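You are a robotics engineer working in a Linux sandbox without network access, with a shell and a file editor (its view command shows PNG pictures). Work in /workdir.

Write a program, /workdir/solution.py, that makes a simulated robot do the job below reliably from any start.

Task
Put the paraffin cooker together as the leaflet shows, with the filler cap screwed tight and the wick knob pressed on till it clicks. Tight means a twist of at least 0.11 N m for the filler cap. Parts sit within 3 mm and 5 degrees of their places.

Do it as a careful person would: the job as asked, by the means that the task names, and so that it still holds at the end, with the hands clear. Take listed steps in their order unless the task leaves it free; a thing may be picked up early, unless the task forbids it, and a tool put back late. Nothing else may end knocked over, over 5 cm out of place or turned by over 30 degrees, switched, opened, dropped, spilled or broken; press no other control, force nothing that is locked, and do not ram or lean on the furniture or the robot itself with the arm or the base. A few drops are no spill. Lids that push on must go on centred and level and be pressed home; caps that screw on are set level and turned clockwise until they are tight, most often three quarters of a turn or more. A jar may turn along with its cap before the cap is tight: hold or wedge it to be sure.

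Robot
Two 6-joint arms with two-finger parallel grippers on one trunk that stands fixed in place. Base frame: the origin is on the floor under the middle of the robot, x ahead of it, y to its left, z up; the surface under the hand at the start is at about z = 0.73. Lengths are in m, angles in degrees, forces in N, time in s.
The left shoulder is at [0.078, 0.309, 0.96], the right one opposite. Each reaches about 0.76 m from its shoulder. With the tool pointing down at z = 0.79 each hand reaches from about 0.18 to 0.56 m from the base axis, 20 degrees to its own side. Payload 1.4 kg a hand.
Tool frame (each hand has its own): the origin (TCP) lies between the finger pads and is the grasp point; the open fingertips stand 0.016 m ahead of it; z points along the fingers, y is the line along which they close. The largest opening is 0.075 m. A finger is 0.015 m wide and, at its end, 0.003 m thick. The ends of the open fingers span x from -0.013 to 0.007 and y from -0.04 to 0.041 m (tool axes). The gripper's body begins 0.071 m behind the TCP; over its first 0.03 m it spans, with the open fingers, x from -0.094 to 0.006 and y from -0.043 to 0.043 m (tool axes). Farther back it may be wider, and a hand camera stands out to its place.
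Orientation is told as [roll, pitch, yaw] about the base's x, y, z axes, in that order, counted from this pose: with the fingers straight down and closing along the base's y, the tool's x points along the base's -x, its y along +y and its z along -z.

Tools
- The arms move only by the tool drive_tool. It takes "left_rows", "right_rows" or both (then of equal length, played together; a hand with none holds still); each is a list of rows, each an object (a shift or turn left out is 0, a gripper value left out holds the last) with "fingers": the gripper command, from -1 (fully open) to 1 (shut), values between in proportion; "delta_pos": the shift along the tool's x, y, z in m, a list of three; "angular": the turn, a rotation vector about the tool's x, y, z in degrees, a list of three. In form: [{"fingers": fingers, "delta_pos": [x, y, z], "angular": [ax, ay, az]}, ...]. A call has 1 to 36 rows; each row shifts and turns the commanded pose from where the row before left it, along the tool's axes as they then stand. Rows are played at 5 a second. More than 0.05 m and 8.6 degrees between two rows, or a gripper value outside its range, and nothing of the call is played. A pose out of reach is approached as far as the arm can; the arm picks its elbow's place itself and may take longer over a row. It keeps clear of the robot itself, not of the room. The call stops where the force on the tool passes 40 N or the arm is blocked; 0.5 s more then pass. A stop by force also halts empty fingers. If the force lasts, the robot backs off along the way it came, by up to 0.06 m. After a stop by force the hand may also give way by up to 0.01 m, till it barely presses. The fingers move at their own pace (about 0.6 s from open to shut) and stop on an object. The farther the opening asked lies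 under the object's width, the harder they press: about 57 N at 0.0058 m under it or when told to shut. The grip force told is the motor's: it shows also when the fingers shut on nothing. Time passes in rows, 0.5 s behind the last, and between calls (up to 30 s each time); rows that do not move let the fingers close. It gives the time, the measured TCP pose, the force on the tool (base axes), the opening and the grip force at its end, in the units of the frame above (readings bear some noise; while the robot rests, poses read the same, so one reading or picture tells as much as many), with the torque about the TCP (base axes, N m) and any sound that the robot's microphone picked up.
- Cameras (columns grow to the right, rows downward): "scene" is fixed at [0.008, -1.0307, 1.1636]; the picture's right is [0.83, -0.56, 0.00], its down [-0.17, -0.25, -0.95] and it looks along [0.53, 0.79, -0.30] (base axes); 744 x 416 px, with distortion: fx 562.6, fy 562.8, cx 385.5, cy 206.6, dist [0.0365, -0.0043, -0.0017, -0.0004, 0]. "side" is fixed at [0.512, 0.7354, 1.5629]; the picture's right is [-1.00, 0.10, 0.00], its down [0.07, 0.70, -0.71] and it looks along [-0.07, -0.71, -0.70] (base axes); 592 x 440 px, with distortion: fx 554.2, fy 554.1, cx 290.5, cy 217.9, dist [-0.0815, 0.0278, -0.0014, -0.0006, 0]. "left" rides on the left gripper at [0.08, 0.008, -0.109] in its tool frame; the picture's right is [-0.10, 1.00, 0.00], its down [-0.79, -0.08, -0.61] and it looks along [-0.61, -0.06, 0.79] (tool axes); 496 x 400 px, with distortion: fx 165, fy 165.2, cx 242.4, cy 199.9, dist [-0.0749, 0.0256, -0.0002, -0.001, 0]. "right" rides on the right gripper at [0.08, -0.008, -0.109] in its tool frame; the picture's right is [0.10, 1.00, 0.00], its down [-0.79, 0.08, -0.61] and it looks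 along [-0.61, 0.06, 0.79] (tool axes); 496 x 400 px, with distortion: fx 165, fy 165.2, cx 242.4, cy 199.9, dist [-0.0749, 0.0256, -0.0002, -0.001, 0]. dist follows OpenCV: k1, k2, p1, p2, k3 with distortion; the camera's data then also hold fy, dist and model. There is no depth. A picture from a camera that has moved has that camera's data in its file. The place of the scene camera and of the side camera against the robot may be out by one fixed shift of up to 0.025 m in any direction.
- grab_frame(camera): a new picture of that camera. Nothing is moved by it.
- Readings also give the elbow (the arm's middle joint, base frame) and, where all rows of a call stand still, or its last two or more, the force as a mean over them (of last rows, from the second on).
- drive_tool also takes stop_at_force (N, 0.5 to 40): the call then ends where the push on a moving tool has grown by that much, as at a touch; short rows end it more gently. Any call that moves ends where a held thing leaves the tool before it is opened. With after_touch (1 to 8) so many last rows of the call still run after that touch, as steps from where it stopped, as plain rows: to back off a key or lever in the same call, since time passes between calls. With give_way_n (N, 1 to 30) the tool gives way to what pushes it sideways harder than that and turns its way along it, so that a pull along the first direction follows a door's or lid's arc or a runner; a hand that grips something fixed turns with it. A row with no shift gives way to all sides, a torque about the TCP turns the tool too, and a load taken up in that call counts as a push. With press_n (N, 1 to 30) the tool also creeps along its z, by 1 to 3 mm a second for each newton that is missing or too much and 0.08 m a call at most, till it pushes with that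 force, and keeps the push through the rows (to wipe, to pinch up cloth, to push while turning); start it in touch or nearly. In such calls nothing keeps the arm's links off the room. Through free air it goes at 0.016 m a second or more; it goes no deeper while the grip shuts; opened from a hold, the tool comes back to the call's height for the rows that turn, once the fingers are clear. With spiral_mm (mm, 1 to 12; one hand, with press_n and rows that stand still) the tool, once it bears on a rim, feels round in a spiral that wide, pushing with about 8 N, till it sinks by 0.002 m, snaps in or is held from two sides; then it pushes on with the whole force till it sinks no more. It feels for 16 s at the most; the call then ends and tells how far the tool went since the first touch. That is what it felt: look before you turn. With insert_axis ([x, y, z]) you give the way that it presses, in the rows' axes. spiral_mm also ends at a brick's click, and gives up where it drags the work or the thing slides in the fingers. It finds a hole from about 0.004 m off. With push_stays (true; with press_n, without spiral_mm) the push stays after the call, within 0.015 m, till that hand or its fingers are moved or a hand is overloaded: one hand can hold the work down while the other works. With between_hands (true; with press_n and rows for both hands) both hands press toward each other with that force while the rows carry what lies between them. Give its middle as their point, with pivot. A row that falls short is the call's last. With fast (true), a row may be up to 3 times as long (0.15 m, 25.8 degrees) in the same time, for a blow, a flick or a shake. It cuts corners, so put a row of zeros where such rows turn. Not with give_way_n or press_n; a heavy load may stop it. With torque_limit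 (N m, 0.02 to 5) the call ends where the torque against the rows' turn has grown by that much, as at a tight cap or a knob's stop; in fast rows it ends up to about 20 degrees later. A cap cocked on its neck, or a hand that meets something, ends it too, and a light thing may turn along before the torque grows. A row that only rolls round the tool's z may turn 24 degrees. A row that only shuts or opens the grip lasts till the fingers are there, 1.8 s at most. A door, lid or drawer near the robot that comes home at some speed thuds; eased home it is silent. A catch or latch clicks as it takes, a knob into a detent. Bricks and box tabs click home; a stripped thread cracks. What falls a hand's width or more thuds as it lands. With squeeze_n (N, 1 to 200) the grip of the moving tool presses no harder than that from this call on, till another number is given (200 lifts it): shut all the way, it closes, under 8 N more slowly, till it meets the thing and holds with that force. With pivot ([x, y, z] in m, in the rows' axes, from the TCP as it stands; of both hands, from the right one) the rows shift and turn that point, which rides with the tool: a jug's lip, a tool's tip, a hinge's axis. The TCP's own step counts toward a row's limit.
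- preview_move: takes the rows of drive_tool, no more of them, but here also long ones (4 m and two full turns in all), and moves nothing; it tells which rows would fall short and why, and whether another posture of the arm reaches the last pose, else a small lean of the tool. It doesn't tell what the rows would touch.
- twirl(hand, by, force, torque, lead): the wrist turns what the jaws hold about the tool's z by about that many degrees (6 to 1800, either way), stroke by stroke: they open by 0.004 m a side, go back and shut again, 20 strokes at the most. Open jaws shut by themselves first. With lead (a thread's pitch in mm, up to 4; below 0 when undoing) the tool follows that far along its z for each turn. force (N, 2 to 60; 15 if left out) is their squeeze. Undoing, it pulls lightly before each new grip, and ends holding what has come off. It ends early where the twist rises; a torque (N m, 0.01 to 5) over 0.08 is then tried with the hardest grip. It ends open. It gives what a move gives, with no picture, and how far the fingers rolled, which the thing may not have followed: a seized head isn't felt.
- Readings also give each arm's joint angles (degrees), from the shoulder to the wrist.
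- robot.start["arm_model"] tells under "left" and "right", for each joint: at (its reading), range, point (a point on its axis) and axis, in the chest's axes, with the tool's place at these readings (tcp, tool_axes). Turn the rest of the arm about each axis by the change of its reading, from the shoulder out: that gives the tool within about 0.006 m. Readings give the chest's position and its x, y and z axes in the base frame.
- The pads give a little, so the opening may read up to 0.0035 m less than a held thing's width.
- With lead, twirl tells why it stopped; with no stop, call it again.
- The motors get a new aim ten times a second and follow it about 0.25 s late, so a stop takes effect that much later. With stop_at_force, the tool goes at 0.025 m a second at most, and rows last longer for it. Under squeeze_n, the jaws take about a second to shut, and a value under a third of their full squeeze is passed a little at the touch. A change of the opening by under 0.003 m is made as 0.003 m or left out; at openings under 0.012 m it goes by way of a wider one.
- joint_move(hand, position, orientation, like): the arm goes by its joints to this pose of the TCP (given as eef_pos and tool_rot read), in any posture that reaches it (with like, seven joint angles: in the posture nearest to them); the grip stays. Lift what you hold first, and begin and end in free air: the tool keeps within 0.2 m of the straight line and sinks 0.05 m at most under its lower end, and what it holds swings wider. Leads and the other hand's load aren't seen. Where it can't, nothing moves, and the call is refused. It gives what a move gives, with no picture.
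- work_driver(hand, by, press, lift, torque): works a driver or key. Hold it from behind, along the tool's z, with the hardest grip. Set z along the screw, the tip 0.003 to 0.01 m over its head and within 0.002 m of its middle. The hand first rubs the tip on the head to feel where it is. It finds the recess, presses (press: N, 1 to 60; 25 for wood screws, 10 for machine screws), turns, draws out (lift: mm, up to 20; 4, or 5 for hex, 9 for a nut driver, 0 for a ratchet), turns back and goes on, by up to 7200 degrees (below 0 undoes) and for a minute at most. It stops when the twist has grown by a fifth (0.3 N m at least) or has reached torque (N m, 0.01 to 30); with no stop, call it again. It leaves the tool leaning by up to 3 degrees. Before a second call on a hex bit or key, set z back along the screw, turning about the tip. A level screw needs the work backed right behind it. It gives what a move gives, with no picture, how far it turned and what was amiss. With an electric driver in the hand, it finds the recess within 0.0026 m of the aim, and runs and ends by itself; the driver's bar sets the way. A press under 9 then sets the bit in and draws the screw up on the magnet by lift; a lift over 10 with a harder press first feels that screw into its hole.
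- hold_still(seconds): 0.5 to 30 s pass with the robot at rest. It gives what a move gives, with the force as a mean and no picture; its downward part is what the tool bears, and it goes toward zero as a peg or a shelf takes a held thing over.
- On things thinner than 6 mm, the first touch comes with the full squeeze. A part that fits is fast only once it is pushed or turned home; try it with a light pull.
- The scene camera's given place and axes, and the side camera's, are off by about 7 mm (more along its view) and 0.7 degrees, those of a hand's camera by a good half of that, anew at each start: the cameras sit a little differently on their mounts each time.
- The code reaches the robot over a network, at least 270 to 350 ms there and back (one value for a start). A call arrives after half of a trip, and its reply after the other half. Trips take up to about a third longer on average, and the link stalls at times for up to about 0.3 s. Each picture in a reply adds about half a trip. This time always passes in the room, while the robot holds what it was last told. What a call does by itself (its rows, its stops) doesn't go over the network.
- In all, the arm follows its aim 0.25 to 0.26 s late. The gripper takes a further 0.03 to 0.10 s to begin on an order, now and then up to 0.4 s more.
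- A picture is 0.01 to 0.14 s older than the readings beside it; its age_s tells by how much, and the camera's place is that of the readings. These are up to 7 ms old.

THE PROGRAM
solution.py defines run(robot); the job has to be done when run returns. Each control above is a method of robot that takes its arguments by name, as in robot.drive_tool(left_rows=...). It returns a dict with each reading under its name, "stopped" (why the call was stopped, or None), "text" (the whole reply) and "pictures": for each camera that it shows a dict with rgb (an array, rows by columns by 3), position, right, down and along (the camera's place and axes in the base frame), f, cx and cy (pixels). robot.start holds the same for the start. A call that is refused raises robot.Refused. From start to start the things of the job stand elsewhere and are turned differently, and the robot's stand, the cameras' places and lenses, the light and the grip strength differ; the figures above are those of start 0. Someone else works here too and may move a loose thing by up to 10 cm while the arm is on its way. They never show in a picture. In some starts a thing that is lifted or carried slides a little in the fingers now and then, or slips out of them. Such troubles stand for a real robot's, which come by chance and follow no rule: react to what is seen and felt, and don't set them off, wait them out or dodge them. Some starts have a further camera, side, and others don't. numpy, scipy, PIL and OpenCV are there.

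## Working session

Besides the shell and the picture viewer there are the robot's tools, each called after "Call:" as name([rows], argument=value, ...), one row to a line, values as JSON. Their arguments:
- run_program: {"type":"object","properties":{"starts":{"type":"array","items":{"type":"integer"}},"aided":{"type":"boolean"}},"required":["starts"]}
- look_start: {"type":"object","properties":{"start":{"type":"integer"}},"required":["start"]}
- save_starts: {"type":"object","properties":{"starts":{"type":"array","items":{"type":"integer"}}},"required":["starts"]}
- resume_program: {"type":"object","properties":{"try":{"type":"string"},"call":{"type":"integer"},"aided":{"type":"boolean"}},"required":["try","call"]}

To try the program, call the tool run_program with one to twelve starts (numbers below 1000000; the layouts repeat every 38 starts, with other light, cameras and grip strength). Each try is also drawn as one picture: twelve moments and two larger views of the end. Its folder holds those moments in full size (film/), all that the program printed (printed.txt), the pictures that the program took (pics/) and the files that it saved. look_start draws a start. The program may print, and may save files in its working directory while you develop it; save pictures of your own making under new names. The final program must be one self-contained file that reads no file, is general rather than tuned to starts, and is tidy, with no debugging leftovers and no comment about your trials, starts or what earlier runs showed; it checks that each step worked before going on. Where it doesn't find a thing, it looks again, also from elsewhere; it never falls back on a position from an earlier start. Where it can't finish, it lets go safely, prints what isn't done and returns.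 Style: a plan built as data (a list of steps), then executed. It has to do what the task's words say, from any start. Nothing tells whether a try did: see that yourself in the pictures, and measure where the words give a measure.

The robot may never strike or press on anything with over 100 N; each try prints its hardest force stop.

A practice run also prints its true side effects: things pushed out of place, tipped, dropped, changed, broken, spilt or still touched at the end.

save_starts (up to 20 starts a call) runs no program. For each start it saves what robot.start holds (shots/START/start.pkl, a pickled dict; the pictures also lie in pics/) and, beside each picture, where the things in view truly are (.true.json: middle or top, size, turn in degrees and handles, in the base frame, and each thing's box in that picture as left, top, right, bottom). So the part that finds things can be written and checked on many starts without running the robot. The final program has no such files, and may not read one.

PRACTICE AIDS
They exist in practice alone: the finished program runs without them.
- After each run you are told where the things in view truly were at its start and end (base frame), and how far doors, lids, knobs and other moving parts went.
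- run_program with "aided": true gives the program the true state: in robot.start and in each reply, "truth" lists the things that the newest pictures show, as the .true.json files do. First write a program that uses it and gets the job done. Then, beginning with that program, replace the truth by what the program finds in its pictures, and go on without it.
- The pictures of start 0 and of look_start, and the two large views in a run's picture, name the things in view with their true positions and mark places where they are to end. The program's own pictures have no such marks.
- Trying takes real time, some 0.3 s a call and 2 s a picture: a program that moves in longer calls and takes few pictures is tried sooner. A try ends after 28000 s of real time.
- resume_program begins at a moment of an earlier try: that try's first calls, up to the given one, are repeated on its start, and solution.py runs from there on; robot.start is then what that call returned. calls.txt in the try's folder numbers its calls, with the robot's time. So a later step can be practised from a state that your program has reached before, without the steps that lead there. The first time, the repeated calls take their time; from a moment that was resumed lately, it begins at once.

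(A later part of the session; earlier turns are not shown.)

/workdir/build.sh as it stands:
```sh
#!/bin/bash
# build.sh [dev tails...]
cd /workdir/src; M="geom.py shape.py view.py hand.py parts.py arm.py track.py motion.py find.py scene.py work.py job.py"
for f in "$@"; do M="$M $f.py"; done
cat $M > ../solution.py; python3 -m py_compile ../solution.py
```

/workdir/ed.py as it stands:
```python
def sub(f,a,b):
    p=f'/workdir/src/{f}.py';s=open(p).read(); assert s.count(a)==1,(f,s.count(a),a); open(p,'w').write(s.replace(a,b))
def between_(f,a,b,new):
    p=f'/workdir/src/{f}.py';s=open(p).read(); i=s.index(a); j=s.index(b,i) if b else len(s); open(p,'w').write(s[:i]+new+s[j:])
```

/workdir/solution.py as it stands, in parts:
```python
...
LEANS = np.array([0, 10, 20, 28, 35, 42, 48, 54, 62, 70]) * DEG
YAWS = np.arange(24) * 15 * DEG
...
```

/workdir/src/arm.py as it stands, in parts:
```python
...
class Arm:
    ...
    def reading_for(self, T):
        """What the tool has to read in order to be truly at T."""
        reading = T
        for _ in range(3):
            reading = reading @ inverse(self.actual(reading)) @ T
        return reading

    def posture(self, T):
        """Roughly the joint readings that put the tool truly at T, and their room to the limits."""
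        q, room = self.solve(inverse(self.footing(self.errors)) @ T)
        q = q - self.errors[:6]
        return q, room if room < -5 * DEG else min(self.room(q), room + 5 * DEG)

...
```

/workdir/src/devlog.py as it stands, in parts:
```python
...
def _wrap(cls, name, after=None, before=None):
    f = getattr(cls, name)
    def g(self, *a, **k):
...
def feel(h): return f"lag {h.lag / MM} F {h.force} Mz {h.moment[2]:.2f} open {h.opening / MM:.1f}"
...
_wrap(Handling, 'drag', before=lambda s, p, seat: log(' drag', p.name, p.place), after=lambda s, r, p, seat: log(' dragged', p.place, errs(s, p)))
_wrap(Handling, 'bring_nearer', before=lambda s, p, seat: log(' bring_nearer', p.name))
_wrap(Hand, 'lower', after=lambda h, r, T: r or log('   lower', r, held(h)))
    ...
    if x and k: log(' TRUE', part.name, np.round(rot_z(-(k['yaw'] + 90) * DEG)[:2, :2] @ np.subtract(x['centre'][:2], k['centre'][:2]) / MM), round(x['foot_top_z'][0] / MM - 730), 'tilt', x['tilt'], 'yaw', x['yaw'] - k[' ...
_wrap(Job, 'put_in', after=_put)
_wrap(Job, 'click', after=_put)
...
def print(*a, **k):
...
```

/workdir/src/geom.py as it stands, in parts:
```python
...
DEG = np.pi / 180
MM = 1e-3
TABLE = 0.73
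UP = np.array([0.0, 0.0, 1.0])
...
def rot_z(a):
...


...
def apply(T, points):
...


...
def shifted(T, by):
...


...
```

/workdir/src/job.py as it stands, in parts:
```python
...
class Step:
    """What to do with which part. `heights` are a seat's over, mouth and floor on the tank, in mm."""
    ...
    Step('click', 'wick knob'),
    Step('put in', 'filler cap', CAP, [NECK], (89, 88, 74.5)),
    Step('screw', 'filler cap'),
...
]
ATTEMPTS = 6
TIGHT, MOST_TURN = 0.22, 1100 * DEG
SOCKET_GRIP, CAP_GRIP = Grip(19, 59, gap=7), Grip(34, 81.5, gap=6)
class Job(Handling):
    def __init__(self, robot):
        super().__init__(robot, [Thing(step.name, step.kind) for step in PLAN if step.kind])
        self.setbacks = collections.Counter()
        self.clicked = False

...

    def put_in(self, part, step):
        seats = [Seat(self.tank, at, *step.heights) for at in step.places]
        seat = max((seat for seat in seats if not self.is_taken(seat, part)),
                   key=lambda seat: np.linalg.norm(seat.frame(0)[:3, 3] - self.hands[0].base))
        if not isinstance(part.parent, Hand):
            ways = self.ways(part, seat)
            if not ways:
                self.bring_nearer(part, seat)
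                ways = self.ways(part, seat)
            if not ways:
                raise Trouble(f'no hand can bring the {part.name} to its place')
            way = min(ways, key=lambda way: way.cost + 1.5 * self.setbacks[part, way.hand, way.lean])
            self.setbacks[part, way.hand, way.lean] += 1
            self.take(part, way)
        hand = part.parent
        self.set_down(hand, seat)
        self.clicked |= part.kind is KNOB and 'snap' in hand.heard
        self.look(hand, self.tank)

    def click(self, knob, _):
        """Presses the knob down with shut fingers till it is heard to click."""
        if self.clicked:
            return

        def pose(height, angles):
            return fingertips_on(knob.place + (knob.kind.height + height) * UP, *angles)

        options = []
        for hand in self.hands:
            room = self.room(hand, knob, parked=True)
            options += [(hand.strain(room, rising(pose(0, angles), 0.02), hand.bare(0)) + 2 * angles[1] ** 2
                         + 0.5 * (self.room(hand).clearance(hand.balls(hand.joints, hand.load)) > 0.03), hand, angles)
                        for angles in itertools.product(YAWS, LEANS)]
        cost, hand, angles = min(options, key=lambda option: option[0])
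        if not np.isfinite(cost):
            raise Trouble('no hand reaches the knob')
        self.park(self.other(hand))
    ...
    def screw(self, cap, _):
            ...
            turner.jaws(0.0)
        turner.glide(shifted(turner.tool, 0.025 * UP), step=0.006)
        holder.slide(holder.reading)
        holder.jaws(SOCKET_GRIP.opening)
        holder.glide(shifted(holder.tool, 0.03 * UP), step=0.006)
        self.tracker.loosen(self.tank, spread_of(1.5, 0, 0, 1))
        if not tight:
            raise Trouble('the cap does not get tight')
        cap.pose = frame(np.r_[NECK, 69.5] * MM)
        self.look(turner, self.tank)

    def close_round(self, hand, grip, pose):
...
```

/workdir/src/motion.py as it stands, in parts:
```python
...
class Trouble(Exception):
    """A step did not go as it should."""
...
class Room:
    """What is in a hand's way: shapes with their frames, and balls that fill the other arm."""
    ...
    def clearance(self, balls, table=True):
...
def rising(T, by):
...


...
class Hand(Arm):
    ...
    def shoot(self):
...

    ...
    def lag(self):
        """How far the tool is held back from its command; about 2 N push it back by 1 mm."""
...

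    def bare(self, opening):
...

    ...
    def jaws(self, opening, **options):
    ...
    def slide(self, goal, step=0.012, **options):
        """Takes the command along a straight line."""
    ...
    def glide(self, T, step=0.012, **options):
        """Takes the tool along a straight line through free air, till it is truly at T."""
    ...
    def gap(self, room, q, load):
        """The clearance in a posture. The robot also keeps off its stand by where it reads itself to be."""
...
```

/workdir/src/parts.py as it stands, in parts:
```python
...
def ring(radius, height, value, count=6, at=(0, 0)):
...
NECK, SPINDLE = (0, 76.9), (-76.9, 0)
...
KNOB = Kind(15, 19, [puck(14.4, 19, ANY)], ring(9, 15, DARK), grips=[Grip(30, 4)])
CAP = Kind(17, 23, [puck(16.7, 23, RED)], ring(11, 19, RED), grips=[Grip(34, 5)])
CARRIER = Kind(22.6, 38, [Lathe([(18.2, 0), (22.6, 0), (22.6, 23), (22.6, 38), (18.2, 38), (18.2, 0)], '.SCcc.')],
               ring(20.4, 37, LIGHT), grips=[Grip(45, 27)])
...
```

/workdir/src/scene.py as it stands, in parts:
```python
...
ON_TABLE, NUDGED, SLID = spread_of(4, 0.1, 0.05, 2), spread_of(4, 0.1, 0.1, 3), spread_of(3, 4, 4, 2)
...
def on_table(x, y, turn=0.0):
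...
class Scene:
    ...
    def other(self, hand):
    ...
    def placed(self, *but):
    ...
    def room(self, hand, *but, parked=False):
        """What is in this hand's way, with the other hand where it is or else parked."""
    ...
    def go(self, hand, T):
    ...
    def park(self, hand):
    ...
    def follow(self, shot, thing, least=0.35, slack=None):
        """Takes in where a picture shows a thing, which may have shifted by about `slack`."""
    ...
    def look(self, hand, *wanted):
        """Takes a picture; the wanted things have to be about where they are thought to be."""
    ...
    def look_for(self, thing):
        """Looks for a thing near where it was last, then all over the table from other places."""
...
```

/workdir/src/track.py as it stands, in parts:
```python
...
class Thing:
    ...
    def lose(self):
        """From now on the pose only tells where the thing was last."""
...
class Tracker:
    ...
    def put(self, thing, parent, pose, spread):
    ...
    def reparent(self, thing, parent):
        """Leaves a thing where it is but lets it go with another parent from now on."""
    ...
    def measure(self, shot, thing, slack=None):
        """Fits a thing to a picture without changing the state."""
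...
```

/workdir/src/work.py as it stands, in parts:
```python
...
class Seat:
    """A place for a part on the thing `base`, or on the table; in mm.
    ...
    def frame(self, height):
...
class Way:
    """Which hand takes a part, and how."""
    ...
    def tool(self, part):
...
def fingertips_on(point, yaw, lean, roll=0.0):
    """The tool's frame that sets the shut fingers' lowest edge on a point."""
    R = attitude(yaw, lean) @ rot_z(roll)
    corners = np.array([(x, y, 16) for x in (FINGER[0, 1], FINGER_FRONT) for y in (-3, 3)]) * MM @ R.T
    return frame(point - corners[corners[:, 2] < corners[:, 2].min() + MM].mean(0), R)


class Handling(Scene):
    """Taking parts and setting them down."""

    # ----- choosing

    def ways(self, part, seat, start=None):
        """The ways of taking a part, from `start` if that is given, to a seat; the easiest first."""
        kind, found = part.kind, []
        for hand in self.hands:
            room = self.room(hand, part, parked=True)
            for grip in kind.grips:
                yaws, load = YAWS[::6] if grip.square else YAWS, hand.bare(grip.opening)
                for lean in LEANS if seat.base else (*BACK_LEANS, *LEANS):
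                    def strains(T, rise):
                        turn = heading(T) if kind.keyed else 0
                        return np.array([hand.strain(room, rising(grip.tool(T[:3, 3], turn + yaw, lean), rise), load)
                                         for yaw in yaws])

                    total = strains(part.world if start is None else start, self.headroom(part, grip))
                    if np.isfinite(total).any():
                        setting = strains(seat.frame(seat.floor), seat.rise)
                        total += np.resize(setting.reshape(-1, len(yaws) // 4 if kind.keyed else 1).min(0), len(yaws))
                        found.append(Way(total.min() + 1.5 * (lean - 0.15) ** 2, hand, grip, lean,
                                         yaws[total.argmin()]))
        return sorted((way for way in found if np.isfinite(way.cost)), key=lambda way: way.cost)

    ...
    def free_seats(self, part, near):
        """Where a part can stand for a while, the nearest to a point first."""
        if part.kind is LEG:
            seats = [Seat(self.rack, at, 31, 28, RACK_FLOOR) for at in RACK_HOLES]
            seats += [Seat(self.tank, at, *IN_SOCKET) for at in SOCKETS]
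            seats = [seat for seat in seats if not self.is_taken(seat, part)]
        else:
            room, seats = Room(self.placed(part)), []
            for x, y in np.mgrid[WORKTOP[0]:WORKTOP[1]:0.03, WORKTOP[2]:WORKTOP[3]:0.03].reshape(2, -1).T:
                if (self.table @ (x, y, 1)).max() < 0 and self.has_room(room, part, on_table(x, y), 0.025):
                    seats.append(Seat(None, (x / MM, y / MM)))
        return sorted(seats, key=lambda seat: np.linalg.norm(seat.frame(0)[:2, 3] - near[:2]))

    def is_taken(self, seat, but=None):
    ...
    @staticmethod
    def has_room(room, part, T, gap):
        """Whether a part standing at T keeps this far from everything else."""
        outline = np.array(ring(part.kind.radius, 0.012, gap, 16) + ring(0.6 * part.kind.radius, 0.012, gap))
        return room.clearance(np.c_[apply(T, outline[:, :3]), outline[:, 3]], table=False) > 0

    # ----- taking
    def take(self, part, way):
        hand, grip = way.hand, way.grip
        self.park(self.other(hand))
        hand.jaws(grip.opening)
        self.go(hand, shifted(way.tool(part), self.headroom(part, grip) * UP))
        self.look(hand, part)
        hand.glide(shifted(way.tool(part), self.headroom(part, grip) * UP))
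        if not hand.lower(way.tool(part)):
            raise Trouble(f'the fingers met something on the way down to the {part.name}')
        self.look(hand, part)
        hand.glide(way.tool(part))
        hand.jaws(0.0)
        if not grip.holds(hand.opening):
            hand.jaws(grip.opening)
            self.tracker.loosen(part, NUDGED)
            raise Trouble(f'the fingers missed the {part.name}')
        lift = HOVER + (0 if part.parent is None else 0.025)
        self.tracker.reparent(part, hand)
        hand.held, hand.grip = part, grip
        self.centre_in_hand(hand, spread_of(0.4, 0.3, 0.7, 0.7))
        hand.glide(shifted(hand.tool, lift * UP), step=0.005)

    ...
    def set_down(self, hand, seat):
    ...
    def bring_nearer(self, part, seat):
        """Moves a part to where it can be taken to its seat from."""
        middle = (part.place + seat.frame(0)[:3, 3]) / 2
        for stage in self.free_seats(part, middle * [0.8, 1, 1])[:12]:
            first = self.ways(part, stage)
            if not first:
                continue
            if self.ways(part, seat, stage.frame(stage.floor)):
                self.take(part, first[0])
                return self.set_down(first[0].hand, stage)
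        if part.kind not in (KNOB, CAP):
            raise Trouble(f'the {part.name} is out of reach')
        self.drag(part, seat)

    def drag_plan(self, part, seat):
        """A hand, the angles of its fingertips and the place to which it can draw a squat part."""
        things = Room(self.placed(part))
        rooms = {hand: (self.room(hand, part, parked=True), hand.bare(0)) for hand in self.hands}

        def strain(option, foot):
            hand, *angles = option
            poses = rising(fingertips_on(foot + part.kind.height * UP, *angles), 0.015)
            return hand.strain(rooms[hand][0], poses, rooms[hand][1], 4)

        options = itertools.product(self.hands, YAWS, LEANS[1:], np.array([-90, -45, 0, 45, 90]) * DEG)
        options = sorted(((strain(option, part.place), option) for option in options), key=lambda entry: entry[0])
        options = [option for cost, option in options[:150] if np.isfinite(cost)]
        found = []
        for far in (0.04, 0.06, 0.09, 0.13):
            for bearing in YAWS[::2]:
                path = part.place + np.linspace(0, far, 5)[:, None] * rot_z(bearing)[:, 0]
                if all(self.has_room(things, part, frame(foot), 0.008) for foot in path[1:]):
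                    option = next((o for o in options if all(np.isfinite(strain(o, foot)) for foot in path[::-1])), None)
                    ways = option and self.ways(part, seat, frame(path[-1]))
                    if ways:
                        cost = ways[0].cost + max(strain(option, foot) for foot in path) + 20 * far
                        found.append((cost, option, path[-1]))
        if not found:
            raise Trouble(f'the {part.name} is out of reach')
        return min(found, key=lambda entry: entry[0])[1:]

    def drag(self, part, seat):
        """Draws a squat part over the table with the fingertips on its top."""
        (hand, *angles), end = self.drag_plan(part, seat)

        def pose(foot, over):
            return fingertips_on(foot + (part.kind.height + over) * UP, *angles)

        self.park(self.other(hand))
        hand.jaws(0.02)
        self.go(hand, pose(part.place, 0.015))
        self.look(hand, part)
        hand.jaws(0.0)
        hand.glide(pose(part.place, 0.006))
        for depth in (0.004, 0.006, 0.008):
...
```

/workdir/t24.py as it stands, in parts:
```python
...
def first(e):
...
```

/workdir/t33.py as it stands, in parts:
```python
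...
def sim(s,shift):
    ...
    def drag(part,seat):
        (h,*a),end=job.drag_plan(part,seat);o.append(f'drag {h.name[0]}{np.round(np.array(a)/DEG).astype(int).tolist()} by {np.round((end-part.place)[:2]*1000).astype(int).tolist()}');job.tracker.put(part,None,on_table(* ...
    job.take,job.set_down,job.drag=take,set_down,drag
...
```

```bash
cd /workdir && python3 - <<'EOF'
from ed import *
sub('work','''    return frame(point - corners[corners[:, 2] < corners[:, 2].min() + MM].mean(0), R)
''','''    over = corners[:, 2] - corners[:, 2].min()
    lowest = np.average(corners - over[:, None] * UP, 0, np.exp(-over / 0.003))
    return frame(point - lowest, R)
''')
sub('work','''    def has_room(room, part, T, gap):
        """Whether a part standing at T keeps this far from everything else."""
        outline = np.array(ring(part.kind.radius, 0.012, gap, 16) + ring(0.6 * part.kind.radius, 0.012, gap))
        return room.clearance(np.c_[apply(T, outline[:, :3]), outline[:, 3]], table=False) > 0
''','''    def room_round(room, part, foot):
        """How far a part standing here keeps from everything else."""
        outline = np.array(ring(part.kind.radius, 0.012, 0, 16) + ring(0.6 * part.kind.radius, 0.012, 0))
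        return room.clearance(outline + np.r_[foot, 0], table=False)
''')
sub('work',"self.has_room(room, part, on_table(x, y), 0.025):","self.room_round(room, part, (x, y, TABLE)) > 0.025:")
sub('work',"if part.kind not in (KNOB, CAP):","if part.kind not in (KNOB, CAP, CARRIER):")
between_('work','    def drag_plan(self, part, seat):',None,'''    def drag_plan(self, part, seat):
        """A hand, and places of a squat part with the angles of the fingertips that draw it along them."""
        things = Room(self.placed(part))
        rooms = {hand: (self.room(hand, part, parked=True), hand.bare(0)) for hand in self.hands}
        changes = np.array(list(itertools.product((0, -4, 4), repeat=3))) * DEG

        def margin(hand, foot, angles):
            postures = [hand.posture(T) for T in rising(fingertips_on(foot + part.kind.height * UP, *angles), 0.015)]
            reach = min(reach for _, reach in postures) / DEG
            if reach < 0:
                return reach - 100
            return min(reach, 14, *(hand.gap(rooms[hand][0], q, rooms[hand][1]) / MM for q, _ in postures))

        def improved(hand, foot, angles, rounds):
            for _ in range(rounds):
                if margin(hand, foot, angles) > 10:
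                    break
                angles = max(angles + changes, key=lambda angles: margin(hand, foot, angles))
            return angles

        starts = []
        for hand, roll in itertools.product(self.hands, np.array([-90, -45, 0, 45, 90]) * DEG):
            angles = max(itertools.product(YAWS, LEANS[1:], [roll]), key=lambda angles: margin(hand, part.place, angles))
            angles = improved(hand, part.place, np.array(angles), 5)
            starts.append((margin(hand, part.place, angles), hand, angles))
        starts = sorted((start for start in starts if start[0] > 3), key=lambda start: -start[0])[:3]
        least, found = min(self.room_round(things, part, part.place), 0.008), []
        for far, bearing in itertools.product((0.045, 0.07, 0.1, 0.13), YAWS[::2]):
            if found and min(cost for cost, *_ in found) < 5 + 20 * far:
                break
            path = part.place + np.linspace(0, far, int(far / 0.02) + 1)[:, None] * rot_z(bearing)[:, 0]
            ways = (min(self.room_round(things, part, foot) for foot in path[1:]) >= least
                    and self.ways(part, seat, frame(path[-1])))
            for _, hand, angles in starts if ways else ():
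                stations = [(path[0], angles)]
                for foot in path[1:]:
                    stations.append((foot, improved(hand, foot, stations[-1][1], 2)))
                worst = min(margin(hand, *station) for station in stations)
                if worst > 3:
                    found.append((ways[0].cost + 15 / worst + 20 * far, hand, stations))
                    break
        if not found:
            raise Trouble(f'the {part.name} is out of reach')
        return min(found, key=lambda entry: entry[0])[1:]

    def drag(self, part, seat):
        """Draws a squat part over the table with the fingertips on its top."""
        hand, stations = self.drag_plan(part, seat)
        planned = part.place

        def pose(station, over):
            foot, angles = stations[station]
            return fingertips_on(foot + part.place - planned + (part.kind.height + over) * UP, *angles)

        self.park(self.other(hand))
        hand.jaws(0.02)
        self.go(hand, pose(0, 0.015))
        self.look(hand, part)
        hand.jaws(0.0)
        hand.glide(pose(0, 0.006))
        for depth in (0.004, 0.006, 0.008):
            hand.slide(hand.reading_for(pose(0, -depth)), 0.003, stop_at_force=25)
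            if hand.lag[2] > 0.004:
                break
        for station in range(1, len(stations)):
            hand.slide(hand.reading_for(pose(station, -depth)), 0.004)
        hand.glide(pose(-1, 0.015), step=0.004)
        self.tracker.put(part, None, on_table(*stations[-1][0][:2]), ON_TABLE)
        self.look_for(part)


''')
EOF
python3 - <<'EOF'
s=open('/workdir/t33.py').read()
a=s.index("        (h,*a),end=job.drag_plan");b=s.index(";job.tracker.put(part,None,on_table(*end")
s=s[:a]+"""        h,st=job.drag_plan(part,seat);end=st[-1][0];o.append(f'drag {h.name[0]}{np.round(st[0][1]/DEG).astype(int).tolist()}{np.round(st[-1][1]/DEG).astype(int).tolist()} by {np.round((end-part.place)[:2]*1000).astype(int).tolist()}')"""+s[b:]
open('/workdir/t33.py','w').write(s)
EOF
export OMP_NUM_THREADS=1; (timeout 560 python3 t33.py 0.018 4 34 37 25 33 36 28 6 8 12 14 22 15 > v/f1.txt & timeout 560 python3 t33.py -0.018 5 10 14 22 15 17 7 31 1 26 24 > v/f2.txt; wait); cat v/f1.txt v/f2.txt
```

```text
4 18 wiccarrier drag r[120, 35, 45][120, 35, 45] by [35, -61] -> l42/6.5 17s;
34 18 wicknob drag l[180, 54, 90][176, 50, 90] by [45, 0] -> r48/3.8 16s; flatube stage r-20/2.1 -> r0/2.7 1s;
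37 18 wicknob drag l[180, 28, -90][180, 28, -90] by [45, 0] -> r10/2.2 9s; flatube stage r-20/4.1 -> r0/2.6 1s;
36 18 filcap stage l-20/2.8 -> l10/2.5 2s;
6 18 wiccarrier stage l-20/2.7 -> r20/6.0 3s;
12 18 filcap stage l-28/5.2 -> r20/2.5 3s;
14 18 wicknob drag l[-8, 58, -78][-4, 50, -70] by [-70, 0] -> l42/3.4 5s;
22 18 filcap drag l[0, 62, -90][16, 50, -94] by [-61, 35] -> l42/3.8 6s;
15 18 filcap drag r[60, 42, -45][56, 34, -45] by [0, -100] -> r35/3.7 7s;
5 -18 wicknob drag l[4, 62, -61][-8, 46, -45] by [-70, 0] -> l48/4.2 7s;
10 -18 wicknob drag l[323, 70, 53][335, 54, 41] by [-50, 87] -> l48/3.8 9s;
14 -18 wicknob drag l[3, 62, -65][-9, 54, -53] by [-70, 0] -> l48/3.9 5s;
22 -18 filcap drag l[4, 70, -90][8, 50, -78] by [-100, 0] -> l42/3.6 5s;
15 -18 filcap drag r[53, 50, -16][33, 42, -24] by [0, -130] -> r42/3.4 10s;
17 -18 filcap drag l[330, 54, -45][338, 54, -49] by [0, 45] -> l35/3.9 6s;
```

```bash
cd /workdir && python3 - <<'EOF'
from ed import *
sub('work','''    """Taking parts and setting them down."""

''','''    """Taking parts and setting them down."""

    def __init__(self, robot, parts):
        super().__init__(robot, parts)
        self.setbacks = collections.Counter()

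''')
sub('work','''                        found.append(Way(total.min() + 1.5 * (lean - 0.15) ** 2, hand, grip, lean,
                                         yaws[total.argmin()]))
''','''                        cost = total.min() + 1.5 * (lean - 0.15) ** 2 + (0, 1.5, np.inf)[self.setbacks[part, hand, lean]]
                        found.append(Way(cost, hand, grip, lean, yaws[total.argmin()]))
''')
sub('work','''        hand, grip = way.hand, way.grip
        self.park(self.other(hand))
''','''        hand, grip = way.hand, way.grip
        self.setbacks[part, hand, way.lean] += 1
        self.park(self.other(hand))
''')
sub('work','''        hand.held, hand.grip = part, grip
''','''        hand.held, hand.grip = part, grip
        self.setbacks.clear()
''')
sub('work','''        hand.glide(pose(-1, 0.015), step=0.004)
''','''        hand.glide(pose(-1, 0.015), step=0.004)
        self.setbacks.clear()
''')
sub('job','''        self.setbacks = collections.Counter()
''','')
sub('job','ATTEMPTS = 6','ATTEMPTS = 8')
between_('job','    def put_in(self, part, step):','    def click(self','''    def put_in(self, part, step):
        if part.parent is self.tank:
            return
        seats = [Seat(self.tank, at, *step.heights) for at in step.places]
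        seat = max((seat for seat in seats if not self.is_taken(seat, part)),
                   key=lambda seat: np.linalg.norm(seat.frame(0)[:3, 3] - self.hands[0].base))
        if not isinstance(part.parent, Hand):
            ways = self.ways(part, seat)
            if not ways:
                self.bring_nearer(part, seat)
                ways = self.ways(part, seat)
            if not ways:
                raise Trouble(f'no hand can bring the {part.name} to its place')
            self.take(part, ways[0])
        hand = part.parent
        self.set_down(hand, seat)
        self.clicked |= part.kind is KNOB and 'snap' in hand.heard
        low, high = self.heights_seen(hand, part, seat.floor, seat.mouth)
        if low < max(0.25, high - 0.15):
            part.pose = shifted(part.pose, (seat.mouth - seat.floor) * UP)
            self.tracker.reparent(part, None)
            if high < 0.45:
                part.lose()
            raise Trouble(f'the {part.name} is not seen in its place')

    def heights_seen(self, hand, part, *heights):
        """How well a new picture shows a part on the tank at each of these heights; it is left at the first."""
        shot, qualities = self.shoot(hand), []
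        self.follow(shot, self.tank, slack=NUDGED)
        for height in heights[::-1]:
            part.pose = frame(np.r_[part.pose[:2, 3], height], part.pose[:3, :3])
            fit = self.tracker.measure(shot, part)
            qualities.append(fit.quality if fit.count >= 15 else 0.4)
        return qualities[::-1]

''')
sub('job','''        cap.pose = frame(np.r_[NECK, 69.5] * MM)
        self.look(turner, self.tank)
''','''        low, high = self.heights_seen(turner, cap, CAP_DOWN, CAP_DOWN + 0.006)
        if low < high - 0.1:
            raise Trouble('the cap is not seen to be down on its neck')
''')
sub('job',"TIGHT, MOST_TURN = 0.22, 1100 * DEG","TIGHT, MOST_TURN, CAP_DOWN = 0.22, 1100 * DEG, 69 * MM")
sub('job',"Step('put in', 'filler cap', CAP, [NECK], (89, 88, 74.5))","Step('put in', 'filler cap', CAP, [NECK], (89, 88, 74.5))")
sub('devlog',"_wrap(Job, 'put_in', after=_put)","_wrap(Job, 'heights_seen', after=lambda s, r, *a: log('   seen', np.round(r, 2).tolist()))\n_wrap(Job, 'put_in', after=_put)")
sub('devlog',"_wrap(Handling, 'bring_nearer'","_wrap(Hand, 'slide', after=lambda h, r, *a, **k: STATE.get('dragging') and log('   slide', r, h.tool[:3, 3] / MM, feel(h)))\n_dr = Handling.drag\ndef _drag(*a):\n    STATE['dragging'] = True\n    try: return _dr(*a)\n    finally: STATE['dragging'] = False\nHandling.drag = _drag\n_wrap(Handling, 'bring_nearer'")
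EOF
./build.sh devlog && python3 -c "print([(s,s%38) for s in (43,48,52,53,55,60,42,61,72,75,65,63)])"
```

```text
[(43, 5), (48, 10), (52, 14), (53, 15), (55, 17), (60, 22), (42, 4), (61, 23), (72, 34), (75, 37), (65, 27), (63, 25)]
```

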